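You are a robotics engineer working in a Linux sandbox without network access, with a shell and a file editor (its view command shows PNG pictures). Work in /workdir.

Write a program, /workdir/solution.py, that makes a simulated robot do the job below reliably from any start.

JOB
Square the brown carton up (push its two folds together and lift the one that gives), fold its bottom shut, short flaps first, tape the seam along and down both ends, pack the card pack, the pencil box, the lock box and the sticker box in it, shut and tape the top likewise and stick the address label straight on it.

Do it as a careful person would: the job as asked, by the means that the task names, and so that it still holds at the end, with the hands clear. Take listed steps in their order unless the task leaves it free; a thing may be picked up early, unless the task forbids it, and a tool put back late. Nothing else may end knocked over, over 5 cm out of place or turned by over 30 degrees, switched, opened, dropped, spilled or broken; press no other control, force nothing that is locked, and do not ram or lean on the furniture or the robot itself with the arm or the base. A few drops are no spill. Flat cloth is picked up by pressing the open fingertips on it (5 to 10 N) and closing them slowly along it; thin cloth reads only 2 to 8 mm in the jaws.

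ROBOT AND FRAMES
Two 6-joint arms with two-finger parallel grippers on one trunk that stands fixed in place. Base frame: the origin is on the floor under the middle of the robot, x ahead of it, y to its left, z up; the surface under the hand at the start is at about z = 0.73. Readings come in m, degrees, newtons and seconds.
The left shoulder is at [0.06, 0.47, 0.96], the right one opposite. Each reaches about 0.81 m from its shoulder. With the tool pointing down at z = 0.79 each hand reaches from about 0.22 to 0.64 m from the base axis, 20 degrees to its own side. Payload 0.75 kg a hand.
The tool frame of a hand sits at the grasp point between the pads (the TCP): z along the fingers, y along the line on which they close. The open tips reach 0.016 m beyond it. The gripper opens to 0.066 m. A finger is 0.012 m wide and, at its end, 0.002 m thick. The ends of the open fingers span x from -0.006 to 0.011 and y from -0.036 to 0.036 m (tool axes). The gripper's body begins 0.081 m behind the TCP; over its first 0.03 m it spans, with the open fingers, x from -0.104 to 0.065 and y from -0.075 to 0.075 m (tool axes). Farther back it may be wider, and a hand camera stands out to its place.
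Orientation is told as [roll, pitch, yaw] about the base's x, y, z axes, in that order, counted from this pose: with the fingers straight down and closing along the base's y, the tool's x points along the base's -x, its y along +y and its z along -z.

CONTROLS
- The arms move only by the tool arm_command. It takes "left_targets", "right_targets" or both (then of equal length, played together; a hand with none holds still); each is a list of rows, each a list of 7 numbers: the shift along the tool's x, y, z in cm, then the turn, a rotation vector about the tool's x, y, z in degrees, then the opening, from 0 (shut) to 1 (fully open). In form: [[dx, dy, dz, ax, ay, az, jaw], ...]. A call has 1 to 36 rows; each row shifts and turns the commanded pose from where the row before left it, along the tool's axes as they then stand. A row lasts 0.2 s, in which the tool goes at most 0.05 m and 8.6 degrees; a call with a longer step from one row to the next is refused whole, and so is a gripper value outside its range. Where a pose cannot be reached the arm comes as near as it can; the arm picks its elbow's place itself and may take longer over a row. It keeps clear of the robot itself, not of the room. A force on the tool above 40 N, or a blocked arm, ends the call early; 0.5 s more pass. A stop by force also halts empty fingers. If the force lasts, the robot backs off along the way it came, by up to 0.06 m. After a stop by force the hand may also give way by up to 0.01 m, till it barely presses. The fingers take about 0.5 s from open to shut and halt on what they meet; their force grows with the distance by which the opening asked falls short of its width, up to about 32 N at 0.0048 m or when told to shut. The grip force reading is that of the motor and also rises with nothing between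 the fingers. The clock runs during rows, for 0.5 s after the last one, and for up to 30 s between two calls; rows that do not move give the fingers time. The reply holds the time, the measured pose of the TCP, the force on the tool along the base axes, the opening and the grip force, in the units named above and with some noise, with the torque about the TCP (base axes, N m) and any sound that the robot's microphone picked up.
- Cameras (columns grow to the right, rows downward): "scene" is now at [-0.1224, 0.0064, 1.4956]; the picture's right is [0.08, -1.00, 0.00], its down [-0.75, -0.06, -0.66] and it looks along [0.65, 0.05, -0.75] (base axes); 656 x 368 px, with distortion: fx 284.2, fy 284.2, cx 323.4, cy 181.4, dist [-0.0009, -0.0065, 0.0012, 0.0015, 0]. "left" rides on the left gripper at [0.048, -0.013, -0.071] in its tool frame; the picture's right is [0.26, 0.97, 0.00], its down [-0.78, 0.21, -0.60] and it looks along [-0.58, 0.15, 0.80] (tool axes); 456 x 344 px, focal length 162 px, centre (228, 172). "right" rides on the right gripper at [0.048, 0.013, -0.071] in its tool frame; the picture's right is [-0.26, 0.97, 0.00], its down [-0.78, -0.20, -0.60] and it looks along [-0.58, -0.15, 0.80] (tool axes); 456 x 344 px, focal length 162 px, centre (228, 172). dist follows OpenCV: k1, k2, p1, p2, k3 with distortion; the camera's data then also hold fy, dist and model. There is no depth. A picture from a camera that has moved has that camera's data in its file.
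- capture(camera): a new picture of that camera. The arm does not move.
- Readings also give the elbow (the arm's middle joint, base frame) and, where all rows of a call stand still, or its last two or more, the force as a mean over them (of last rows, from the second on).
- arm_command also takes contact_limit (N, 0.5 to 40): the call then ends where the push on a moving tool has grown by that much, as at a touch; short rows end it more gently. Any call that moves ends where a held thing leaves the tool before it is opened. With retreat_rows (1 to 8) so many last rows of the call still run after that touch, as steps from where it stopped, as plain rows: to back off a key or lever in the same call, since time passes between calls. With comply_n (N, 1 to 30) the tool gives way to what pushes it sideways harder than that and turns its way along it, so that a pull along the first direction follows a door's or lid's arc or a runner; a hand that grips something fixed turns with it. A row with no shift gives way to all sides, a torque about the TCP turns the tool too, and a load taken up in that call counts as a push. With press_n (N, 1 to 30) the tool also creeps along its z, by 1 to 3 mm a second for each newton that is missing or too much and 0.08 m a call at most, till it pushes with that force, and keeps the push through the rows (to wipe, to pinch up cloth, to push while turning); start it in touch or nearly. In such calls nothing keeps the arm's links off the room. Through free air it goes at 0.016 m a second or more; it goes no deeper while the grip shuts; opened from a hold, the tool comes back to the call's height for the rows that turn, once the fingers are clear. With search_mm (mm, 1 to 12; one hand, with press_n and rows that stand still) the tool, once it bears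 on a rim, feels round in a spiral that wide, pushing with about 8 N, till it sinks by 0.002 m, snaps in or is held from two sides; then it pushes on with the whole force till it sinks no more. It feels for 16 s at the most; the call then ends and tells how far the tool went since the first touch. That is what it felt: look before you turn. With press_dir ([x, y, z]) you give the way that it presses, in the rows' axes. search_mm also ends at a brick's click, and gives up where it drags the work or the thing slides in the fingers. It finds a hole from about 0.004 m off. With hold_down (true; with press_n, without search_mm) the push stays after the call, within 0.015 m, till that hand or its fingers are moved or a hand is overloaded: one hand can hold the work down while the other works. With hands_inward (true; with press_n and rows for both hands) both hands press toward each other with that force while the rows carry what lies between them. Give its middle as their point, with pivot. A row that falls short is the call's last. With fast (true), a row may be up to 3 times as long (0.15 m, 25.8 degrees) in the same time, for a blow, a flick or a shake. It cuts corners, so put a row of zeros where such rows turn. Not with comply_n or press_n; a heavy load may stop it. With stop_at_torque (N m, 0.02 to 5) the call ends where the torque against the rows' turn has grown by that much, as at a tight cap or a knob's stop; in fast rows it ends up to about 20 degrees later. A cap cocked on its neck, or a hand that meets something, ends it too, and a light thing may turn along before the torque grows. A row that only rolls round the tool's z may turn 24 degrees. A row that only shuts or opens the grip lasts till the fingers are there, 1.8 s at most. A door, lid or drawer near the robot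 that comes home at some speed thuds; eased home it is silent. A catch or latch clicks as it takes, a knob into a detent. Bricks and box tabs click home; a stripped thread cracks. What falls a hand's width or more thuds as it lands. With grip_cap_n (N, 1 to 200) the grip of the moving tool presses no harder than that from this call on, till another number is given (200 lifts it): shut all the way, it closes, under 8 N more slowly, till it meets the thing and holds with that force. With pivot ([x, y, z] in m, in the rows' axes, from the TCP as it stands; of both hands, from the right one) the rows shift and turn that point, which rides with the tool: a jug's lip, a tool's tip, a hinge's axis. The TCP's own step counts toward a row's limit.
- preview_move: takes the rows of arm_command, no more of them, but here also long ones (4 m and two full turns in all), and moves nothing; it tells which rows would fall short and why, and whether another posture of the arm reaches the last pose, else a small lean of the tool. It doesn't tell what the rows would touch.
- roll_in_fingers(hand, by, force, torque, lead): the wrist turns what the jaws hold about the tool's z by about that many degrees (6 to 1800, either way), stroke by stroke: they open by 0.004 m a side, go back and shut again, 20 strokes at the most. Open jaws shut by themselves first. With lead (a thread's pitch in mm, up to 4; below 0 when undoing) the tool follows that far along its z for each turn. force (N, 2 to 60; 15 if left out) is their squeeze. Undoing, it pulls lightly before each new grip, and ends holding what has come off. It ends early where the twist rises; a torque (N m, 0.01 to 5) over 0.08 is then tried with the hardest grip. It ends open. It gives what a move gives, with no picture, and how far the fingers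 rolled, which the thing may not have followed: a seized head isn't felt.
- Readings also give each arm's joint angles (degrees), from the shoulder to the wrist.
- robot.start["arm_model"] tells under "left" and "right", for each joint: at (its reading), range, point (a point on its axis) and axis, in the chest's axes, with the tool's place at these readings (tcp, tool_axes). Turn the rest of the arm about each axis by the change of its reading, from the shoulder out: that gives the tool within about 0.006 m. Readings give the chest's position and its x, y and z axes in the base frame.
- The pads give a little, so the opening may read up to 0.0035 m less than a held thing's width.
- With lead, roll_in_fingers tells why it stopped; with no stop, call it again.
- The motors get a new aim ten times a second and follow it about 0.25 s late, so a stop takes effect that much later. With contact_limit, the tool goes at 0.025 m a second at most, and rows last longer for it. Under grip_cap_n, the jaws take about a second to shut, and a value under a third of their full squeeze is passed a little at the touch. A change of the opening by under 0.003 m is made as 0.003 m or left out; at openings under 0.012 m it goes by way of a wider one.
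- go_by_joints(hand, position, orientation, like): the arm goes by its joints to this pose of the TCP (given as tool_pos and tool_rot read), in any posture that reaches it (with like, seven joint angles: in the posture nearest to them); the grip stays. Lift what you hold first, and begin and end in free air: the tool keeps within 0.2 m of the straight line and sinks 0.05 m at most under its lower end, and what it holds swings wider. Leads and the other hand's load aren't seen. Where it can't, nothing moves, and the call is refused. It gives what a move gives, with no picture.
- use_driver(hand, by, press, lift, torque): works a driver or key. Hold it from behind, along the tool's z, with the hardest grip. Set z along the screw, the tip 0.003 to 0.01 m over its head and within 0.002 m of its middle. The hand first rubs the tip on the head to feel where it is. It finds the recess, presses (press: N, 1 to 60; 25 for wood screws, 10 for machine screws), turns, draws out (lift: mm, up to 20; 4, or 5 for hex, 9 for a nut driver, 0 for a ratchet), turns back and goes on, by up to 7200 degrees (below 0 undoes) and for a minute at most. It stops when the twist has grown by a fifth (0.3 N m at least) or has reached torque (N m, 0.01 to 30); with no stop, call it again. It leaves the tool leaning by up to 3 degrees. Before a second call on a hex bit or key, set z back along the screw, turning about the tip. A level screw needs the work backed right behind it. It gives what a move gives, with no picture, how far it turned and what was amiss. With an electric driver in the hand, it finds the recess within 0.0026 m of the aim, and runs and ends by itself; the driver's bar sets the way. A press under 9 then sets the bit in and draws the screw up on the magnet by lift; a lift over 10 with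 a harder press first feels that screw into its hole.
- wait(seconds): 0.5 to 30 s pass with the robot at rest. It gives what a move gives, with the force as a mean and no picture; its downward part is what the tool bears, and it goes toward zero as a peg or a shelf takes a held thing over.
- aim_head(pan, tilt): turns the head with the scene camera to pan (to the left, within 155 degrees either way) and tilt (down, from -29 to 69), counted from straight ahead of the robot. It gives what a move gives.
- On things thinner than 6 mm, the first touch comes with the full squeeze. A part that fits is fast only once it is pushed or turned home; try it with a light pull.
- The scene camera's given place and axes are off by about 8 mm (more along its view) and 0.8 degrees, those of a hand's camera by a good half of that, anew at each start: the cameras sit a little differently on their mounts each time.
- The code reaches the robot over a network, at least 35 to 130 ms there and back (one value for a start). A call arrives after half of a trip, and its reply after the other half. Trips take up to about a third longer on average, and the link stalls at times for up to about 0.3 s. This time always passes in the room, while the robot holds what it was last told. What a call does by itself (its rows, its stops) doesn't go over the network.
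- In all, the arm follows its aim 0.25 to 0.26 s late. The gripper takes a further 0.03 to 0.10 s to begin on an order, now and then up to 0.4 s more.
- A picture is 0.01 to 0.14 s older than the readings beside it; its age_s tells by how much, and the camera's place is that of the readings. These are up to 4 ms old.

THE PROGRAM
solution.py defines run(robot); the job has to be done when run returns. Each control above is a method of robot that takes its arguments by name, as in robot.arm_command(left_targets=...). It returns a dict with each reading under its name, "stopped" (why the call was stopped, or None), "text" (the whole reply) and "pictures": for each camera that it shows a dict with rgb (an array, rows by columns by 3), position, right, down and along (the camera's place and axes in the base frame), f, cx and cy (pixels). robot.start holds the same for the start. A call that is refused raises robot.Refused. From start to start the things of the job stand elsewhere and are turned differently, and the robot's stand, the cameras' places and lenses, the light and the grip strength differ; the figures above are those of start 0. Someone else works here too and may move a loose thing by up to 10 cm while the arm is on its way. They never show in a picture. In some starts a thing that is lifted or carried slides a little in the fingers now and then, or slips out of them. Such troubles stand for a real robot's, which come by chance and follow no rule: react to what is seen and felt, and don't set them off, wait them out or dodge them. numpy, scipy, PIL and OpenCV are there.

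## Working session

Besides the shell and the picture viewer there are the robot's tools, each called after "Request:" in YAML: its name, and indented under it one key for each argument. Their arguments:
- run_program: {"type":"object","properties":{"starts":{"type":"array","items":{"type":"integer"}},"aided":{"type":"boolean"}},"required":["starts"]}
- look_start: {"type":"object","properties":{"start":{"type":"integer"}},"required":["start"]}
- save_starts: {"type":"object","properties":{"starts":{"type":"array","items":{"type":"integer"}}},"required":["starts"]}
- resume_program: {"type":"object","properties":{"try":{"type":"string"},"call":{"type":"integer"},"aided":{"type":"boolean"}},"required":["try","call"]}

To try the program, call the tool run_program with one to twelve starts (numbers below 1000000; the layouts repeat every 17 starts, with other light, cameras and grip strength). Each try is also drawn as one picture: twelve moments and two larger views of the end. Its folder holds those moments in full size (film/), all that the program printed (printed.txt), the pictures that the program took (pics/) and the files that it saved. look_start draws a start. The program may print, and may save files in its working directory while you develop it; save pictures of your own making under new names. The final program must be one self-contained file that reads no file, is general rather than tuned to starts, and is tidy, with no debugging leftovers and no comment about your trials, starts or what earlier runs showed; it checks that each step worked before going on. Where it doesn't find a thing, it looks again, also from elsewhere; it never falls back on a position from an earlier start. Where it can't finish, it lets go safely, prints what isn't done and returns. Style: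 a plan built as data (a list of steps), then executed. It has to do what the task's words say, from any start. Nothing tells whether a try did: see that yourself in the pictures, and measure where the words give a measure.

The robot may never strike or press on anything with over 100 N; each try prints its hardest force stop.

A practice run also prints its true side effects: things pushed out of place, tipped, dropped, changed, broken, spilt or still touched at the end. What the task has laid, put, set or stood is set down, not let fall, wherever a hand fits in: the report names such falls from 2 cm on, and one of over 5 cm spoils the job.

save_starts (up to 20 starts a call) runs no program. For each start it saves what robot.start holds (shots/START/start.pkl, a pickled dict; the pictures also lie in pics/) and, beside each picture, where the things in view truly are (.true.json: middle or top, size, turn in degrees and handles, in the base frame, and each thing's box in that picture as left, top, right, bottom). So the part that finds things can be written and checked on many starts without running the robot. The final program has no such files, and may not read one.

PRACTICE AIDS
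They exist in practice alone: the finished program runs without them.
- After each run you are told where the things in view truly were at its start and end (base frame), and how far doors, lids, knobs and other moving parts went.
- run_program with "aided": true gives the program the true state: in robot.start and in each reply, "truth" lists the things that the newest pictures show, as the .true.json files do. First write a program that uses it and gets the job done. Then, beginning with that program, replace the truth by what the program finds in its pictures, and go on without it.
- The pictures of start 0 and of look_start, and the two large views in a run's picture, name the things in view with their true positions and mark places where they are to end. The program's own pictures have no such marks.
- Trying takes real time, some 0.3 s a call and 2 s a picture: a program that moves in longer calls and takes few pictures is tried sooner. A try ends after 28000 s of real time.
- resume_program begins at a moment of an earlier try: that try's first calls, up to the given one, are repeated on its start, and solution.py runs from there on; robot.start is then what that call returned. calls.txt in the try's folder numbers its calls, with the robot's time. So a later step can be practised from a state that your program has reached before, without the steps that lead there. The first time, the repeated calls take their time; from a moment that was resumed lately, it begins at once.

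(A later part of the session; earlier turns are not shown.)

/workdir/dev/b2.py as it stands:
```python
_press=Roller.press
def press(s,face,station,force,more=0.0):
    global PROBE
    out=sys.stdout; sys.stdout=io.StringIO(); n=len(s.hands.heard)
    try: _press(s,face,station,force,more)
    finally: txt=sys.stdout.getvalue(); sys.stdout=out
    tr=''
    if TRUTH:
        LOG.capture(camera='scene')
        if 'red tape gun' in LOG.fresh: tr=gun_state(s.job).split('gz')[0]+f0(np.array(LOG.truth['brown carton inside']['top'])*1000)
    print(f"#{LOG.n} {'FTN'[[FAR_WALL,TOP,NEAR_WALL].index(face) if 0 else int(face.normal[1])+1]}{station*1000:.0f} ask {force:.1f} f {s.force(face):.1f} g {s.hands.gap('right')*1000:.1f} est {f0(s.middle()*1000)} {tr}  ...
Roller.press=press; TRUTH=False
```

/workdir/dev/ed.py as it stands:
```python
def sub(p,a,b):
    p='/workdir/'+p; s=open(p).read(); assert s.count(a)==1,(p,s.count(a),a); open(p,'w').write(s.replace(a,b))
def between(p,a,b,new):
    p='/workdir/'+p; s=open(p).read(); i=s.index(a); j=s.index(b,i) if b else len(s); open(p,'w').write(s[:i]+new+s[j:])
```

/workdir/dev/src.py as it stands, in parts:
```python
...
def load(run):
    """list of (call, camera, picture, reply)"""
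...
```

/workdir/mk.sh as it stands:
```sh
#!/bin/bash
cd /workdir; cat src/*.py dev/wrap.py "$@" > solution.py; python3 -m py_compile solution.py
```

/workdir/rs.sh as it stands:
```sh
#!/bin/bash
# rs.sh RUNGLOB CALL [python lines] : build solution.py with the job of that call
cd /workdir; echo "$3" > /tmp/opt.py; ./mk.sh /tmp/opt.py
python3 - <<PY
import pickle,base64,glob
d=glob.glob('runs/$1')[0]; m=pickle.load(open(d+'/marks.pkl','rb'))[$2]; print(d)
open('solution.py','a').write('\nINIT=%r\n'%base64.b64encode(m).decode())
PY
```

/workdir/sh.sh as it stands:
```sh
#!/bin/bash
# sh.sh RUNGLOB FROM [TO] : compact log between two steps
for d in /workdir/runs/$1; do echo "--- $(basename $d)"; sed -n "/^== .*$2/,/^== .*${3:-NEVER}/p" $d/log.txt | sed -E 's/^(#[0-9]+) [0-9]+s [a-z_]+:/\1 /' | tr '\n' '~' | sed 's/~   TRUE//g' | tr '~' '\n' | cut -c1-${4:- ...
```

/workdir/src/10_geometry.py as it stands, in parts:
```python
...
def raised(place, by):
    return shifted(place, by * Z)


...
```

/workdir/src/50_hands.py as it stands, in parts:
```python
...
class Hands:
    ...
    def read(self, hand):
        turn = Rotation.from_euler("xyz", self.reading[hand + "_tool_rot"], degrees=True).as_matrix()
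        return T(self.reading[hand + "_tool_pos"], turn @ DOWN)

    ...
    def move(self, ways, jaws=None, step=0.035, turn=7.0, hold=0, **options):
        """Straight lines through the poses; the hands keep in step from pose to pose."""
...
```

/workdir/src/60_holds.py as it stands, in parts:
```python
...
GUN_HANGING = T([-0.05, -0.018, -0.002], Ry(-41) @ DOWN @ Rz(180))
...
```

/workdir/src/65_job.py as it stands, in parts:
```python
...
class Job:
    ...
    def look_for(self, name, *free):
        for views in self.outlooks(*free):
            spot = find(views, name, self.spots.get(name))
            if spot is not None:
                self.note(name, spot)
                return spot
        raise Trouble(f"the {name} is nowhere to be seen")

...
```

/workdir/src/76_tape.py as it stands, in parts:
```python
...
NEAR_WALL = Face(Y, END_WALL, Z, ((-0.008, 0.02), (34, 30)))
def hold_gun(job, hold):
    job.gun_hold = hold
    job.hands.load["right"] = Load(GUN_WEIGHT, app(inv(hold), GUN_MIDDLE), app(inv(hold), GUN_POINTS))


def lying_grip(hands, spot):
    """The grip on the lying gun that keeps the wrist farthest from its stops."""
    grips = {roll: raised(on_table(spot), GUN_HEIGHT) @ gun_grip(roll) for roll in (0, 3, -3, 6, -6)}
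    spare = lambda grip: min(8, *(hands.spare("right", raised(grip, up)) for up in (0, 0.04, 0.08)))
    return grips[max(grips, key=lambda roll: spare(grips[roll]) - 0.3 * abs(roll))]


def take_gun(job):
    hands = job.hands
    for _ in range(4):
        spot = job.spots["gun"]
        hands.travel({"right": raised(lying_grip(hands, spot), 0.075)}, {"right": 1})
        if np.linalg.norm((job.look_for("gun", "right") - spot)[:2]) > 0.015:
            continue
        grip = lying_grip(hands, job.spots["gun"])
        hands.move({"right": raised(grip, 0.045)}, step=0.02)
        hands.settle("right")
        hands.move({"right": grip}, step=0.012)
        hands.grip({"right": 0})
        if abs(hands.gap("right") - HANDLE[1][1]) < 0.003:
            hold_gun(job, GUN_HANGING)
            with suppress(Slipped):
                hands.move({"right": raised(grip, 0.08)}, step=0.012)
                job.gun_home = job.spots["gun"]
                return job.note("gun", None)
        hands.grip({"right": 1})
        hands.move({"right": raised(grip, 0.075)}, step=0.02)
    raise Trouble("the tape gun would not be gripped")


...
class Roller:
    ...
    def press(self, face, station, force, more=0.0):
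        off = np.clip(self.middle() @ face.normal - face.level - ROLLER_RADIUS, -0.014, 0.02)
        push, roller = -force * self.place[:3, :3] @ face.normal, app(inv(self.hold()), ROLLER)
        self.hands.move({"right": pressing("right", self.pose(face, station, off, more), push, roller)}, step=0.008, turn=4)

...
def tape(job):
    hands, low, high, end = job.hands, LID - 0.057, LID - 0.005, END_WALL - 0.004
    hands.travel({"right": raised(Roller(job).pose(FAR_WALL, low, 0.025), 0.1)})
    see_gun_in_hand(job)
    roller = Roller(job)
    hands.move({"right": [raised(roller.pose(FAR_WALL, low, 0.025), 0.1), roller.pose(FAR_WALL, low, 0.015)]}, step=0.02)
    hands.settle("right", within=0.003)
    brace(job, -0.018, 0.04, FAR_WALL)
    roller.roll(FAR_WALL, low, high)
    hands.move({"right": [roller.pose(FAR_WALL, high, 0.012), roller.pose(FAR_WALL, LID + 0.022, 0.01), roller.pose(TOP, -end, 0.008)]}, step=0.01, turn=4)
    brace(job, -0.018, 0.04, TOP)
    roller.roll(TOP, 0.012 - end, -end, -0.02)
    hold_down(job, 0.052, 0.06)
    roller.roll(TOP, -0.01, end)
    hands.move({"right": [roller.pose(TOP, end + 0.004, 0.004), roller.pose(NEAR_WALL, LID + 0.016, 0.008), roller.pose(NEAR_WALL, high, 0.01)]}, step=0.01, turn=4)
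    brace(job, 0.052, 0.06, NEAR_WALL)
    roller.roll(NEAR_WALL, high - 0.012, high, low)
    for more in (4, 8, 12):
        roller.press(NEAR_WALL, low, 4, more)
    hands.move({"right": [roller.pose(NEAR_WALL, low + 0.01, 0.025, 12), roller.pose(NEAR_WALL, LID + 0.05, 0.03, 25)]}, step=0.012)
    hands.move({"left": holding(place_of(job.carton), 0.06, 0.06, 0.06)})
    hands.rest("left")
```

```bash
cd /workdir && sed -E 's/BBF.*\|roller//' runs/098*/log.txt | tail -30 | cut -c1-170
```

```text
40
#259 384s body:body r 615,-474,1152 e -0,-1,-2 F 9,0,-2 g 22.0 | 
   TRUE   -148,-376,148 t 76 gz 56,-10 H -53,-15,-5 1,-47,0 M 0.12
#261 385s body:body r 608,-510,1114 e -1,0,-1 F 5,1,-1 g 22.0 | 
   TRUE   -155,-388,139 t 75 gz 55,0 H -54,-15,-6 1,-47,0 M 0.05
#263 386s body:body r 592,-503,1061 e -2,1,3 F -0,-1,-0 g 22.0 | 
   TRUE   -133,-371,119 t 75 gz 50,16 H -53,-15,-6 -0,-48,0 M 0.07
#265 388s body:body r 574,-497,1012 e -0,1,5 F -1,-0,-1 g 22.0 | 
   TRUE   -126,-369,101 t 65 gz 41,30 H -54,-16,-7 0,-48,-1 M -0.04
#267 389s body:body r 551,-496,965 e 2,1,4 F 0,-0,-2 g 22.0 | 
   TRUE   -140,-379,77 t 42 gz 27,43 H -54,-16,-7 -0,-49,-1 M -0.10
#269 390s body:body r 521,-497,922 e 0,-1,2 F 0,-1,-2 g 22.0 | 
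   TRUE   -175,-386,42 t 25 gz 11,52 H -54,-17,-8 -1,-50,-1 M 0.07
#271 391s body:body r 487,-498,882 e -0,1,1 F 1,1,-2 g 22.0 | 
   TRUE   -226,-389,-1 t 17 gz -5,56 H -54,-17,-8 -2,-50,-0 M 0.18
#273 392s body:body r 463,-502,858 e 0,-1,1 F 1,-0,-3 g 22.0 | 
   TRUE   -270,-384,-34 t 17 gz -13,56 H -53,-18,-8 -0,-50,-1 M 0.18
   TRUE   -271,-383,-38 t 18 gz -14,55 H -54,-18,-8 0,-51,-1 M 0.17
real 44
```

```bash
cd /workdir && sed -n '/^def roll_shape/,/^def flat_guesses/p;/^def gun_guesses/,/^def spot_fit/p' src/40_things.py
```

```text
def roll_shape(place):
    """The upper side of the gun's roll; the gun's x leads from the handle to the roller, its z along the roll's axis."""
    turns = np.radians(np.arange(0, 360, 24))
    circle = np.stack([np.cos(turns), np.sin(turns), 0 * turns], 1)
    return outline(app(place, [ROLL + circle * radius * 1.007 + 0.024 * Z for radius in (ROLL_RADIUS, HUB_RADIUS)])), NO_FACES


def gun_shape(place):
    return joined([roll_shape(place), box_shape(place @ HANDLE[0], HANDLE[1])])


def shape_of(name, spot):
    """A thing as it lies on the table."""
    place = on_table(spot)
    if name in ITEMS:
        return box_shape(place, ITEMS[name].size)
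    return {"flat": flat_shape, "feeder": feeder_shape, "gun": lambda at: gun_shape(raised(at, GUN_HEIGHT))}[name](place)


# ---------------------------------------------------------------- finding the things anywhere on the table

def colour_map(views, colour, height):
    """Seen from above: the share of the views that show this colour there."""
    votes = sum(view.plan(view.painted(colour), height) for view in views)
    return (votes / np.maximum(sum(view.plan(view.free, height) for view in views), 1)).astype(np.float32)


def blur(image, width):
    return cv2.GaussianBlur(image, (0, 0), width / CELL)


def summits(merit, count):
    """The cells of the best few summits of a map."""
    tops = np.argwhere(merit == cv2.dilate(merit, np.ones((15, 15))))
    return [tuple(cell) for cell in tops[np.argsort(-merit[tuple(tops.T)])[:count]]]


def square_grid(half, spacing):
    steps = np.arange(-round(half / spacing), round(half / spacing) + 1) * spacing
    return np.stack(np.meshgrid(steps, steps, 0, indexing="ij"), -1)[:, :, 0]


def matched(merit_on, width):
    """Spots in the order of their merit; merit_on gives it for a turned grid of points."""
    found = []
    for turn in np.arange(-width, width + 1, 5.0):
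        points = app(on_table([0.45, -0.15, turn]), square_grid(0.66, CELL))
        merit = merit_on(points) * (np.abs(points[..., :2] - [0.45, -0.15]) < [0.27, 0.58]).all(-1)
        found += [(merit[cell], [*points[cell][:2], turn]) for cell in summits(merit, 3)]
    return [spot for _, spot in sorted(found, key=lambda pair: -pair[0])]


def pattern(lines=(), boxes=()):
    """A small map round its middle, of lines and of weighted rectangles."""
    image = np.zeros((141, 141), np.float32)
    cell = lambda point: (round(point[1] / CELL) + 70, round(point[0] / CELL) + 70)
    for start, end in lines:
        cv2.line(image, cell(start), cell(end), 1.0)
    for start, end, weight in boxes:
        cv2.rectangle(image, cell(start), cell(end), weight, -1)
    return image


def flat_guesses(views):
def gun_guesses(views):
    red = pattern(boxes=[((-0.17, -0.05), (-0.02, 0.02), -0.5), ((-0.153, -0.03), (-0.028, -0.004), 2.0), ((0.0, -0.026), (0.066, 0.04), 1.0)])
    maps = [view.painted(RED) for view in views]
    return matched(lambda points: cv2.filter2D(sum(view.plan(image, TABLE + 0.046, points) for view, image in zip(views, maps)), -1, red), 90)[:2]


def silhouette(views, masks, point, size, turns):
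    """The spot near the point at which a box covers most of the masks, and how well it is filled."""
    grid, best = square_grid(0.15, 0.002) + [*point, TABLE], (0, None, -np.inf)
    maps = [view.plan(mask, TABLE, grid) for view, mask in zip(views, masks)]
    for turn in turns:
        merit, area = 0, 0
        for view, seen in zip(views, maps):
            shadow = view.on_level(view.pixels(box_points(on_table([*point, turn]), size, 1)), TABLE)
            hull = cv2.convexHull(((shadow[:, 1::-1] - point[::-1]) / 0.002 + 75).clip(0, 150).round().astype(np.int32))
            stencil = cv2.fillConvexPoly(np.zeros((151, 151), np.float32), hull, 1.0)
            merit += cv2.filter2D(seen, -1, stencil, borderType=0)[55:96, 55:96]
            area += (stencil * (seen != 0)).sum()
        cell = np.unravel_index(merit.argmax(), merit.shape)
        best = max(best, (merit[cell] / max(area, 0.3 * stencil.sum()), [*grid[55:96, 55:96][cell][:2], turn], merit[cell]), key=lambda found: found[-1])
    return np.array(best[1]), best[0]


def find_feeder(views):
    level = TABLE + LABEL_HEIGHT
    white, dark = (sum(view.plan(view.painted(colour), level) for view in views) / len(views) for colour in (WHITE, DARK))
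    merit = blur(white, 0.02) * np.roll(blur(dark, 0.025), -16, axis=0) * (1 - 2.5 * blur(white, 0.07)).clip(0)
    masks = [2 * np.maximum(view.body, 1 - view.free) - 1 for view in views]
    spot, filled = silhouette(views, masks, GRID[summits(merit, 1)[0]][:2] + [LABEL_AHEAD - 0.005, 0], FEEDER_SIZE, range(-44, 45, 4))
    return spot if filled > 0.5 else None


def find_item(views, name):
    size, colour = ITEMS[name]
    share = colour_map(views, colour, TABLE + size[2] * 0.7)
    merit = blur(share, 0.028) - 1.5 * blur(share, 0.08)
    if merit.max() < 0.02:
        return None
    others = lambda view: sum(view.painted(item.colour) for other, item in ITEMS.items() if other != name)
    masks = [view.free * (2 * view.body * (1 - others(view)) - 1) for view in views]
    spot, filled = silhouette(views, masks, GRID[summits(merit, 1)[0]][:2], size, range(0, 180, 5))
    return spot if filled > 0.4 else None


def spot_fit(views, name, guess, spread=(0.008, 0.008, 4)):
```

```bash
cd /workdir && cat > /tmp/e.py <<'E'
exec(open('/workdir/dev/ed.py').read())
p='src/76_tape.py'
sub(p,'''    hands = job.hands
    for _ in range(4):
        spot = job.spots["gun"]
''','''    hands = job.hands
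    if hands.load["right"].weight:
        return
    for _ in range(4):
        spot = job.spots["gun"] if "gun" in job.spots else job.look_for("gun", "right")
''')
sub(p,'''            hold_gun(job, GUN_HANGING)
            with suppress(Slipped):
                hands.move({"right": raised(grip, 0.08)}, step=0.012)
                job.gun_home = job.spots["gun"]
''','''            hold_gun(job, GUN_HANGING)
            job.gun_home = job.spots["gun"] if job.gun_home is None else job.gun_home
            with suppress(Slipped):
                hands.move({"right": raised(grip, 0.08)}, step=0.012)
''')
sub(p,'''    hands = job.hands
    grip = lying_grip(hands, job.gun_home)
''','''    hands = job.hands
    take_gun(job)
    grip = lying_grip(hands, job.gun_home)
''')
sub(p,'''    for more in (4, 8, 12):
        roller.press(NEAR_WALL, low, 4, more)
''','''    roller.press(NEAR_WALL, low, 4, 10)
''')
E
python3 /tmp/e.py; ./rs.sh 097_start14 258 "$(cat dev/b2.py); PROBE={'clamp','put_gun_back','spread_flaps'}; once('turn','spread','pack','fold','tape')"
```

```text
runs/097_start14
```

Request:
resume_program:
  try: "097_start14"
  call: 258
  aided: true

```text
start 14: the program ran to its end; ended at 809 s after 302 calls; force stops 0; side effects: none; picture: runs/099_start14/film.png
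truly, at the start (base frame, m): card pack middle [0.382, 0.125, 0.742], turned -87.0 degrees; brown carton inside top [0.447, -0.075, 0.808], turned -90.0 degrees; pencil box middle [0.55, 0.074, 0.739], turned -6.0 degrees; lock box middle [0.482, 0.229, 0.746], turned 33.0 degrees; sticker box middle [0.477, 0.318, 0.744], turned -27.0 degrees; address label middle [0.63, 0.16, 0.806], turned -90.0 degrees; brown carton front bottom flap middle [0.403, -0.075, 0.732], turned to 0.0 degrees (shut 90.0, open 0.0); brown carton left bottom flap middle [0.407, -0.045, 0.738], turned to 0.0 degrees (shut 90.0, open 0.0); brown carton back bottom flap middle [0.403, -0.225, 0.741], turned to 0.0 degrees (shut 90.0, open 0.0); brown carton left wall middle [0.487, -0.045, 0.738], turned to 2.0 degrees (shut 90.0, open 0.0); brown carton back wall middle [0.487, -0.225, 0.741], turned to 178.0 degrees (shut 90.0, open 0.0); brown carton left top flap middle [0.567, -0.045, 0.738], turned to 0.0 degrees (shut 90.0, open 0.0); brown carton front top flap middle [0.571, -0.075, 0.732], turned to 0.0 degrees (shut 90.0, open 0.0); brown carton back top flap middle [0.571, -0.225, 0.741], turned to 0.0 degrees (shut 90.0, open 0.0)
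truly, at the end (base frame, m): address label middle [0.63, 0.16, 0.806], turned -90.0 degrees; red tape gun middle [0.51, -0.472, 0.759], turned 12.0 degrees; label feeder middle [0.683, 0.16, 0.767], turned -90.0 degrees; brown carton front top flap middle [0.409, -0.071, 0.823], turned to 90.2 degrees (shut 90.0, open 0.0); brown carton left top flap middle [0.334, -0.073, 0.819], turned to 89.9 degrees (shut 90.0, open 0.0); brown carton right wall middle [0.489, -0.156, 0.777], turned to 87.4 degrees (shut 90.0, open 0.0); brown carton left wall middle [0.299, -0.057, 0.777], turned to 87.4 degrees (shut 90.0, open 0.0); brown carton back top flap middle [0.379, -0.142, 0.823], turned to 90.2 degrees (shut 90.0, open 0.0); brown carton back wall middle [0.362, -0.176, 0.777], turned to 92.6 degrees (shut 90.0, open 0.0); yellow t-shirt middle [0.53, -0.906, 0.762], its own corners (two of the hem, then the upper outer ends) [[0.451, -0.91, 0.731], [0.523, -0.901, 0.731], [0.579, -1.004, 0.731], [0.475, -0.829, 0.731]], the middle of its top edge [0.614, -0.928, 0.735], 21% lying open
truly, parts that move: brown carton front bottom flap turns from 90 (shut) to 0 (open) degrees: 0 at the start, 0 to 90.2 on the way, 90.1 at the end; brown carton left bottom flap turns from 90 (shut) to 0 (open) degrees: 0 at the start, 0 to 89.9 on the way, 89.8 at the end; brown carton back bottom flap turns from 90 (shut) to 0 (open) degrees: 0 at the start, 0 to 90.2 on the way, 90 at the end; brown carton left wall turns from 90 (shut) to 0 (open) degrees: 2 at the start, 2 to 87.6 on the way, 87.4 at the end; brown carton back wall turns from 90 (shut) to 0 (open) degrees: 178 at the start, 92.4 to 178 on the way, 92.6 at the end; brown carton left top flap turns from 90 (shut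) to 0 (open) degrees: 0 at the start, -1 to 110.5 on the way, 89.9 at the end; brown carton front top flap turns from 90 (shut) to 0 (open) degrees: 0 at the start, -59.8 to 90.3 on the way, 90.2 at the end; brown carton back top flap turns from 90 (shut) to 0 (open) degrees: 0 at the start, -57.7 to 90.3 on the way, 90.2 at the end
```

```bash
cd /workdir && ./sh.sh '099*' 'put the' NEVER 190 | sed 's/BBF=90 FBF=90 LBF=90//' | grep -v ' T-\?[0-9]* ask'
```

```text
--- 099_start14
== 258 [10] put the gun back
#260 travel r 462,-502,858 e -1,-1,1 F -0,-0,-3 g 21.8 | 
#261 move r 462,-502,772 e -0,-0,3 F -3,2,3 g 22.0 |    LW=88 |roller -265,-388,-92 t 6 gz -5,57 H -57,-18,-5 1,-41,-1 M -0.11
#263 move r 460,-503,757 e -0,-1,2 F -6,-0,6 g 22.0 |    LW=88
#265 grip r 461,-503,756 e 0,-1,2 F -2,0,4 g 66.0 | 
#266 move r 462,-503,831 e -1,-1,-1 F 2,0,-4 g 66.0 |    LW=88  BBF=90 FBF=90 LBF=90 LW=88
   OWN at 406,-102,62 skew -1 flaps 90,90,90,90
== 270 [11] turn the carton over
#271 travel l 342,362,993 e -5,1,-1 F 1,0,0 g 8.8 | r 348,-360,996 e 1,0,2 F 0,0,-3 g 66.0 | 
#275 travel l 334,45,857 e -2,-1,-0 F 1,-0,1 g 65.6 | r 481,-242,857 e 0,-1,0 F -4,-1,2 g 66.0 | 
#276 move l 337,40,837 e -0,-1,-0 F -3,4,3 g 65.6 | r 480,-237,837 e 1,-0,0 F -3,-0,3 g 66.0 |    LW=88
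#278 move l 349,7,836 e -1,-1,-1 F -4,4,2 g 65.6 | r 465,-206,833 e -1,-2,-4 F 7,0,-4 g 66.0 |    LW=88
#280 move l 348,-0,838 e -9,4,-12 F -10,15,3 g 66.0 | r 468,-204,834 e 22,-30,-3 F 11,-10,-4 g 66.0 |    LW=88
#282 move l 362,70,934 e 2,4,-4 F -6,9,2 g 66.0 | r 403,-159,930 e 17,-19,-4 F 7,-8,-5 g 66.0 |    LW=88
#284 move l 367,79,933 e 15,15,-6 F 1,9,2 g 66.0 | r 402,-150,932 e 8,-12,-3 F 2,-8,-4 g 66.0 |   LBF=90 LW=88 RBF=90 at 384,-34,906 yaw -26
#286 move l 398,135,826 e 11,17,-5 F -4,12,3 g 66.0 | r 443,-92,823 e 16,-22,-4 F -5,-13,2 g 66.0 |   LBF=90 LW=88 RBF=90 at 420,24,792 yaw -25
#288 move l 401,137,808 e 13,19,-3 F -6,16,6 g 66.0 | r 446,-89,813 e 19,-21,4 F -6,-14,9 g 66.0 |   LBF=90 LW=88 RBF=90 at 422,26,777 yaw -24
#290 move l 375,175,819 e -3,0,-4 F 1,-2,-5 g 65.6 | r 460,-136,818 e -3,-1,-5 F 6,3,-4 g 66.0 |   LBF=90 LW=88 RBF=90 at 415,24,777 yaw -22
#292 travel l 344,361,995 e -3,0,2 F -0,0,-3 g 65.6 | r 346,-362,995 e -1,-1,1 F 4,1,0 g 66.0 |   LBF=90 LW=88 RBF=90 at 415,24,777 yaw -22
   OWN at 412,20,-22 skew 1 flaps -1,-3,1,2
== 296 [12] spread its long flaps
#297 travel l 352,42,942 e -4,-1,1 F -4,6,-1 g 0.0 | 
#298 travel r 465,-6,942 e -1,2,3 F -8,-8,-2 g 0.0 | 
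#299 move l 353,41,898 e -3,-1,2 F 1,-0,5 g 0.0 | r 464,-8,894 e -2,0,-0 F 0,0,3 g 0.0 |   FBF=90 LW=88 RBF=90 at 415,24,778 yaw -22
#301 move l 295,68,872 e 8,-1,8 F 6,-6,4 g 0.0 | r 523,-31,870 e -12,15,12 F -9,-4,5 g 0.0 |   BTF=-58 FBF=90 FTF=-60 LBF=90 LW=88 RBF=90 at 411,27,777 yaw -22
#303 move l 332,52,945 e 0,0,-3 F -0,-1,-3 g 0.0 | r 490,-18,944 e 0,-0,-3 F -4,-4,-2 g 0.0 |   BBF=90 BTF=-27 FBF=90 FTF=-28 LW=88 at 411,27,777 yaw -22
#305 travel l 345,361,993 e -2,-0,-1 F 5,-0,1 g 0.0 | r 345,-361,995 e -2,-0,1 F 3,2,-0 g 0.0 |   BTF=-27 FTF=-28 LBF=90 LW=88 at 411,27,777 yaw -22
   OWN at 409,25,-22 skew 2 flaps -32,-3,-26,0
== 309 [13] pack the card pack
#314 travel l 404,394,817 e -1,-0,1 F -5,0,1 g 66.0 | 
#317 travel l 403,395,790 e -1,0,-1 F 2,1,2 g 66.0 | 
#318 move l 401,395,750 e -3,1,-1 F 1,-0,3 g 66.0 | 
#319 settle l 402,395,750 e -2,1,-1 F -4,-0,1 g 66.0 | 
#320 grip l 403,396,750 e -1,1,-1 F -4,2,2 g 55.7 | 
#321 move l 403,395,795 e -1,1,-2 F -1,-1,-4 g 55.7 | 
#322 travel l 420,59,930 e -3,0,5 F 3,-4,0 g 55.7 | 
#325 move l 422,57,925 e -3,0,0 F -6,8,-2 g 55.7 | 
#326 settle l 426,56,925 e 1,-0,-0 F -8,8,-3 g 55.7 | 
#327 move l 427,55,772 e 2,-1,-2 F -0,-1,1 g 55.7 | 
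#328 settle l 423,59,764 e -3,2,-10 F 5,-7,-4 g 55.7 | 
#329 settle l 422,59,769 e -3,3,-5 F 3,-5,-4 g 55.7 | 
#330 move l 423,57,760 e 1,-3,11 F 1,-1,9 g 55.7 | 
#331 grip l 423,59,754 e 0,-1,5 F 1,-2,3 g 65.6 | 
#332 move l 425,58,925 e -0,2,0 F 0,-0,-3 g 65.6 |   BBF=90 BTF=-27 FBF=90 FTF=-28 LBF=90 LW=88 at 410,28,857 yaw -23
   OWN at 412,22,-22 skew 2 flaps -29,-2,-28,2
== 333 [14] pack the pencil box
#338 travel l 565,400,815 e -2,4,-1 F 1,0,2 g 65.6 | 
#341 travel l 559,398,791 e -4,4,0 F 1,-1,2 g 65.6 | 
#342 settle l 561,392,788 e -2,-2,-3 F -6,1,2 g 65.6 | 
#343 settle l 563,396,789 e 1,3,-2 F 2,0,-2 g 65.6 | 
#344 move l 563,397,752 e 0,3,1 F -1,1,2 g 65.6 | 
#345 settle l 561,393,749 e -2,-1,-2 F -6,1,2 g 65.6 | 
#346 grip l 562,392,749 e -1,-2,-2 F -5,1,1 g 44.9 | 
#347 move l 561,391,792 e -2,-2,-5 F 0,0,-3 g 44.9 | 
#348 travel l 392,-8,925 e -4,0,1 F -4,6,-1 g 44.9 | 
#351 move l 392,-8,925 e -4,3,0 F -3,5,-1 g 44.9 | 
#352 settle l 388,-2,914 e -7,9,-11 F -0,-2,1 g 44.9 | 
#353 settle l 389,-1,914 e -7,9,-11 F -1,1,1 g 44.9 | 
#354 move l 392,-4,761 e -4,7,-13 F 0,-1,1 g 44.9 | 
#355 settle l 394,-6,761 e -2,5,-13 F 8,-11,-4 g 44.9 | 
#356 settle l 397,-11,776 e 1,-0,2 F 0,-1,-3 g 44.9 | 
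#357 move l 395,-9,758 e 2,-2,10 F -7,11,6 g 44.9 | 
#358 grip l 394,-10,754 e 1,-3,6 F -3,4,2 g 63.8 | 
#359 move l 392,-4,916 e -3,6,-9 F -1,0,-2 g 63.8 |   BTF=-27 FBF=90 FTF=-28 LW=88 RBF=90 at 409,27,777 yaw -23
   OWN at 410,23,-23 skew 2 flaps -28,-2,-28,1
== 360 [15] pack the lock box
#363 travel l 345,361,996 e -2,0,2 F 4,-2,1 g 63.8 | 
#368 travel l 495,234,817 e -0,-1,1 F -6,3,0 g 59.8 | 
#371 travel l 495,234,793 e -1,0,2 F -0,-1,2 g 59.8 | 
#372 settle l 494,233,788 e -2,-1,-3 F -5,2,2 g 59.8 | 
#373 settle l 495,234,789 e -1,0,-2 F -5,3,1 g 59.8 | 
#374 move l 495,233,750 e -1,-1,-1 F 1,-0,2 g 59.8 | 
#375 grip l 494,234,748 e -2,0,-3 F -1,0,2 g 41.1 | 
#376 move l 493,235,791 e -3,1,-6 F 2,-2,-4 g 41.1 | 
#377 travel l 389,-7,925 e -4,1,1 F -5,7,-1 g 41.1 | 
#380 move l 390,-8,925 e -4,4,0 F -5,8,-2 g 41.1 | 
#381 settle l 387,-3,911 e -8,9,-14 F -5,8,-1 g 41.1 | 
#382 settle l 389,-2,905 e -6,11,-20 F 1,-3,-1 g 41.1 | 
#383 move l 391,-4,776 e -3,8,-16 F -3,5,3 g 41.1 | 
#384 settle l 395,-8,781 e -0,4,-11 F 8,-12,-4 g 41.1 | 
#385 settle l 396,-12,791 e 1,1,-1 F 2,-0,-5 g 41.1 | 
#386 move l 394,-11,774 e 2,-2,8 F 0,-1,7 g 41.1 | 
#387 grip l 393,-9,769 e -0,-0,3 F -6,8,1 g 60.1 | 
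#388 move l 390,-6,914 e -5,6,-11 F 1,0,-2 g 60.1 |   BTF=-27 FBF=90 FTF=-28 LW=88 RBF=90 at 409,26,777 yaw -23
   OWN at 409,21,-23 skew 2 flaps -27,-2,-27,1
== 389 [16] pack the sticker box
#392 travel l 346,361,992 e -1,0,-2 F 4,-2,1 g 60.1 | 
#397 travel l 485,329,816 e -1,2,-0 F -5,1,1 g 66.0 | 
#400 travel l 483,330,790 e -3,2,-1 F 1,-0,1 g 66.0 | 
#401 settle l 485,329,790 e -2,1,-1 F -5,2,1 g 66.0 | 
#402 settle l 485,329,790 e -1,1,-1 F -5,2,0 g 66.0 | 
#403 move l 488,328,752 e 2,0,1 F 0,-0,2 g 66.0 | 
#404 grip l 487,329,750 e 1,1,-1 F 2,-1,7 g 52.8 | 
#405 move l 486,329,795 e -0,1,-2 F 0,0,-3 g 52.8 | 
#406 travel l 420,54,926 e -4,-0,1 F 4,-6,0 g 52.8 | 
#409 move l 420,54,925 e -4,-0,0 F -1,2,-2 g 52.8 | 
#410 settle l 424,56,927 e 1,1,2 F -7,9,-3 g 52.8 | 
#411 settle l 424,56,920 e 0,2,-5 F -2,0,-1 g 52.8 | 
#412 move l 424,55,799 e 1,1,1 F 0,-1,1 g 52.8 | 
#413 move l 423,57,782 e 2,-1,9 F -6,7,12 g 53.0 | 
#414 grip l 421,59,770 e 0,2,-3 F -2,2,2 g 66.0 | 
#415 move l 425,56,921 e 2,2,-4 F 1,-0,-3 g 66.0 |   BTF=-27 FBF=90 FTF=-28 LBF=90 LW=88 at 409,26,777 yaw -23
   OWN at 409,21,-23 skew 2 flaps -26,-2,-28,0
== 416 [17] fold the top's short flaps
#417 travel l 452,128,943 e -2,1,-3 F 7,-5,0 g 66.0 | r 364,-78,949 e -2,4,3 F -4,-6,-1 g 65.8 | 
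#418 move l 451,124,892 e -1,2,1 F 0,-1,2 g 66.0 | r 365,-77,892 e -2,1,1 F 0,-0,2 g 65.8 | 
#419 grip l 450,125,890 e -2,2,-1 F -1,2,4 g 4.2 | r 364,-78,889 e -3,-0,-3 F 0,1,3 g 3.1 | 
#420 move l 312,-36,892 e 0,2,1 F -4,11,-1 g 3.5 | r 488,-164,891 e 0,-3,-0 F -8,-6,-3 g 3.3 | 
#421 swing_flaps l 343,-55,888 e -6,1,0 F 1,-4,3 g 33.4 | r 459,-145,888 e 11,-14,2 F -1,-6,1 g 34.1 | 
#422 swing_flaps l 356,-66,828 e 1,1,4 F 2,-1,4 g 35.6 | r 442,-132,836 e 1,2,7 F -6,-3,6 g 36.5 |   BBF=90 BTF=-27 FTF=-28 LTF=110 LW=88 RBF=90 RTF=106 at 396,-95,777 yaw 53
   OWN at 400,-100,55 skew 0 flaps -26,102,-28,102
== 423 [18] fold the top's long flaps
#424 move l 347,-60,816 e 3,-0,5 F 2,-3,2 g 0.0 | r 437,-81,932 e -0,0,-2 F 5,5,-1 g 37.2 | 
#425 grip r 437,-83,932 e 0,-1,-3 F 4,3,-2 g 66.0 | 
#426 move r 422,-77,814 e 7,-2,8 F 3,-1,6 g 66.0 | 
#427 move l 305,-34,912 e -2,1,-5 F 2,-6,-2 g 0.0 | 
#428 travel l 375,63,929 e -1,3,0 F -1,-1,2 g 46.2 | 
#429 move l 382,40,882 e -1,1,0 F -3,4,1 g 46.2 | 
#430 grip l 385,41,880 e 2,2,-1 F -3,5,1 g 2.9 | 
#431 swing_flaps l 344,-13,872 e 2,6,-2 F -2,13,1 g 2.6 | 
#432 grip r 415,-75,807 e -1,0,1 F -1,0,3 g 19.8 | 
#433 move r 427,-135,954 e -2,1,-3 F 1,-0,-3 g 20.0 | 
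#434 swing_flaps l 340,-22,870 e 2,2,2 F -1,8,2 g 2.9 | 
#435 swing_flaps l 343,-23,870 e 10,3,12 F 5,-2,8 g 41.1 | 
#436 swing_flaps l 341,-26,852 e 7,-0,16 F -0,5,14 g 40.5 | 
#437 move l 342,-23,841 e 5,-15,33 F 2,-4,22 g 6.2 | 
#438 travel r 342,-204,943 e 0,-1,0 F 4,2,-1 g 46.0 | 
#439 move r 348,-195,889 e -1,-1,0 F 0,-1,2 g 46.0 | 
#440 grip r 346,-196,887 e -2,-2,-2 F 0,-1,2 g 3.7 | 
#441 swing_flaps r 385,-138,895 e -1,-3,1 F -1,-2,6 g 31.0 | l 342,-23,841 e 14,-8,32 F 4,0,22 g 6.4 | 
#442 swing_flaps r 397,-118,848 e -0,3,9 F -5,-4,16 g 34.1 | l 343,-23,840 e 6,-14,33 F -3,-0,20 g 5.7 | 
#443 move r 405,-107,842 e 1,7,18 F -8,-7,16 g 40.7 | 
#445 move l 356,-88,845 e 4,3,5 F -3,7,5 g 8.8 | 
#446 move l 356,-86,840 e 16,-9,44 F 4,-4,21 g 4.8 | 
#447 move r 407,-104,901 e -3,3,-3 F 0,1,-4 g 41.1 | 
#448 travel r 347,-360,995 e -0,1,2 F 4,3,1 g 41.1 |   BTF=87 FTF=90 LTF=90 LW=87
   OWN at 393,-112,62 skew 0 flaps 90,90,90,90
== 451 [19] take the tape gun again
#452 travel r 465,-497,833 e -2,1,1 F 0,0,1 g 66.0 | 
#455 move r 464,-498,804 e -3,-1,2 F 1,1,2 g 66.0 | 
#456 settle r 465,-497,800 e -2,0,-2 F -3,1,3 g 66.0 | 
#457 settle r 468,-499,801 e 1,-2,-1 F 2,-1,-4 g 66.0 | 
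#458 move r 465,-501,755 e -2,-4,-2 F -4,1,2 g 66.0 | 
#459 grip r 466,-500,755 e -1,-3,-2 F -4,0,4 g 22.0 | 
#460 move r 465,-499,834 e -2,-1,-3 F 1,0,-7 g 22.0 |   BTF=87 FTF=90 LTF=90 LW=87 at 392,-107,777 yaw 62 |roller -213,-416,17 t 18 gz -12,56 H -52,-18,-9 1,-50,-2 M 0.06
   OWN at 393,-112,62 skew 0 flaps 90,90,90,90
== 461 [20] tape the top
#462 travel r 526,-181,1070 e -1,1,5 F -7,-3,-5 g 22.0 | 
#465 move r 521,-171,971 e -0,-1,3 F 2,-0,-1 g 22.0 | 
#466 settle r 521,-170,968 e -0,0,-0 F 1,0,-0 g 22.0 | 
#467 move l 356,-87,839 e 9,-9,48 F -8,14,27 g 4.4 | 
#468 F-8 ask 4.0 f 3.4 g 22.0 est 4,-124,-10  
#469 F-8 ask 5.0 f 3.8 g 22.0 est 0,-121,-14  rip
#470 F-8 ask 6.0 f 4.6 g 22.7 est 0,-125,-15  
#471 F-8 ask 7.0 f 6.1 g 23.5 est 4,-128,-9  rip
#472 F2 ask 7.0 f 7.0 g 24.6 est 6,-129,2  snap, rip
#473 F13 ask 6.6 f 8.2 g 24.6 est 5,-128,8  
#474 F23 ask 5.4 f 5.0 g 24.6 est 2,-128,18  
#475 F23 ask 6.1 f 6.0 g 24.6 est 3,-127,18  
#476 F34 ask 6.2 f 6.2 g 24.6 est 3,-127,29  rip
#477 F44 ask 6.2 f 5.3 g 24.6 est 4,-125,43  rip
#478 move r 417,-112,1030 e -0,3,3 F 4,5,-1 g 22.0 | rip
#479 move l 356,-87,840 e 14,-5,42 F -1,7,20 g 5.3 | 
#495 move l 368,-23,842 e -1,1,2 F -5,2,3 g 8.8 | 
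#496 move l 368,-21,837 e 11,-9,34 F 3,-6,19 g 5.3 | 
#508 move r 147,29,943 e -1,-2,-4 F -0,1,-1 g 21.8 | 
#509 move l 367,-21,837 e 19,-10,41 F 4,-5,23 g 4.4 | 
#510 N32 ask 4.0 f -0.2 g 22.0 est -7,120,30  
#511 N32 ask 5.0 f 2.8 g 22.0 est -7,117,26  
#512 N32 ask 6.0 f 3.9 g 22.4 est -6,117,20  
#513 N32 ask 7.0 f 6.2 g 23.3 est -7,122,15  
#514 N38 ask 7.0 f 7.4 g 23.8 est -6,120,29  
#515 N44 ask 6.3 f 8.6 g 23.8 est -7,120,34  
#516 N34 ask 4.9 f 3.7 g 24.0 est -5,121,30  
#517 N34 ask 5.9 f 7.4 g 24.0 est -6,120,29  
#518 N23 ask 5.1 f 3.6 g 24.0 est -6,120,20  
#519 N23 ask 6.1 f 5.2 g 24.0 est -6,120,18  
#520 N23 ask 6.7 f 6.6 g 24.0 est -6,120,18  
#521 N13 ask 6.5 f 3.2 g 24.0 est -6,120,11  
#522 N13 ask 7.5 f 6.2 g 24.0 est -7,120,8  
#523 N2 ask 7.5 f 3.8 g 24.0 est -6,120,0  
#524 N2 ask 8.5 f 6.1 g 24.0 est -7,119,-2  
#525 N-8 ask 8.5 f 5.5 g 24.4 est -8,119,-15  
#526 N-8 ask 4.0 f 2.6 g 24.4 est -7,119,-16  
#527 move r 186,10,1048 e -3,1,-7 F -1,1,-7 g 23.5 | 
#528 move l 371,-19,894 e -2,-2,-6 F -0,0,-3 g 8.8 | 
#529 travel l 342,362,993 e -5,1,-0 F 4,-0,1 g 8.8 |   BTF=90 BW=93 FTF=90 |roller -22,143,101 t 53 gz 4,3 H -52,-21,-13 -3,-45,9 M 0.24
   OWN at 393,-112,62 skew 0 flaps 90,90,90,90
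== 530 [21] put the gun away
#532 travel r 461,-502,859 e -1,-0,2 F 0,1,-0 g 22.0 | snap
#533 move r 461,-502,772 e -1,-1,3 F -4,0,2 g 22.0 |   BTF=90 BW=93 FTF=90 LTF=90 |roller -213,-422,-20 t 8 gz -7,57 H -58,-19,-10 -1,-42,-1 M -0.18
#535 move r 459,-503,756 e -1,-2,1 F -3,-0,2 g 22.0 |   BTF=90 BW=93 FTF=90
#537 grip r 460,-503,756 e -1,-1,1 F -2,0,3 g 66.0 | 
#538 move r 461,-504,834 e -2,-2,2 F 0,0,-3 g 66.0 |   BTF=90 BW=93 FTF=90 LTF=90  BTF=90 BW=93 FTF=90 LTF=90 RW=87
   OWN at 393,-112,62 skew 0 flaps 90,90,90,90
== 542 [22] take the label
#545 travel l 549,134,855 e -4,-0,3 F -4,4,2 g 19.8 | 
Trouble in the step 'take the label': the label is not on its feeder
== 547 [22] take the label
#550 travel l 553,149,849 e -1,5,-3 F 5,-4,-4 g 19.8 | 
Trouble in the step 'take the label': the label is not on its feeder
== 552 [22] take the label
#555 travel l 343,362,995 e -4,2,1 F 4,-3,-0 g 19.8 | 
#558 travel l 545,143,854 e -4,1,2 F -4,4,2 g 19.8 | 
Trouble in the step 'take the label': the label is not on its feeder
real 865
```

```bash
cd /workdir && ./sh.sh '099*' 'tape the top' 'put the' 100 | grep ' T-\?[0-9]* ask' | cut -d' ' -f2- | tr '\n' '|' | sed 's/ ask / /g; s/ g 2[0-9.]* est//g'; python3 - <<'E'
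import cv2,glob,numpy as np
d='runs/099_start14/pics/'
f=sorted(glob.glob(d+'*.png')); print([x[-13:] for x in f[-22:]])
sc=[x for x in f if 'scene' in x]; le=[x for x in f if 'left' in x]; ri=[x for x in f if 'right' in x]
a=cv2.resize(cv2.imread(sc[-2])[110:290,200:420],None,fx=2.9,fy=2.9,interpolation=cv2.INTER_CUBIC)[:516,:630]
b=cv2.resize(cv2.imread(le[-1]),None,fx=1.5,fy=1.5)[:516,:650]
c=cv2.resize(cv2.imread(ri[-1]),None,fx=1.5,fy=1.5)[:516,:630]
e=cv2.resize(cv2.imread(le[-2]),None,fx=1.5,fy=1.5)[:516,:650]
cv2.imwrite('v/a.png',np.vstack([np.hstack([a,b]),np.hstack([c,e])]))
E
```

```text
T-93 4.0 f 4.4 3,-87,60  rip|T-93 5.0 f 9.5 2,-88,58  |T-105 3.0 f 3.4 1,-100,57  |T-105 4.0 f 4.5 4,-101,57  |T-105 5.0 f 5.3 4,-101,57  |T-94 5.5 f 11.1 1,-97,55  |T-84 3.5 f 7.6 -2,-85,55  |T-73 3.0 f 7.4 -1,-74,54  rip|T-62 3.0 f 4.9 -1,-62,54  rip|T-62 3.8 f 9.3 -2,-62,54  |T-52 3.0 f 6.7 -2,-52,54  |T-41 3.0 f 3.8 -2,-39,54  rip|T-41 4.0 f 7.1 -2,-39,54  |T-31 3.5 f 5.5 -2,-29,54  |T-20 3.9 f 8.4 -2,-22,54  rip|T-10 4.0 f 9.7 -3,-13,54  |T1 3.0 f 5.9 -1,0,54  rip|T13 3.2 f 6.8 -1,12,54  rip|T24 3.0 f 6.1 -1,23,53  |T36 3.1 f 6.4 0,33,53  rip|T47 3.0 f 6.4 -2,46,53  rip|T59 3.0 f 6.3 -3,57,53  |T70 3.0 f 6.7 -3,69,53  rip|T82 3.0 f 6.7 -3,80,53  rip|T94 3.0 f 6.5 -3,91,53  |T105 3.0 f 6.2 -3,101,52  rip|['506_scene.png', '573_scene.png', '577_scene.png', '579_scene.png', '582_scene.png', '583_scene.png', '584_right.png', '585_scene.png', '586_scene.png', '/587_left.png', '589_scene.png', '/590_left.png', '591_scene.png', '/592_left.png', '594_scene.png', '/595_left.png', '596_scene.png', '/597_left.png', '599_scene.png', '/600_left.png', '602_scene.png', '/603_left.png']
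```

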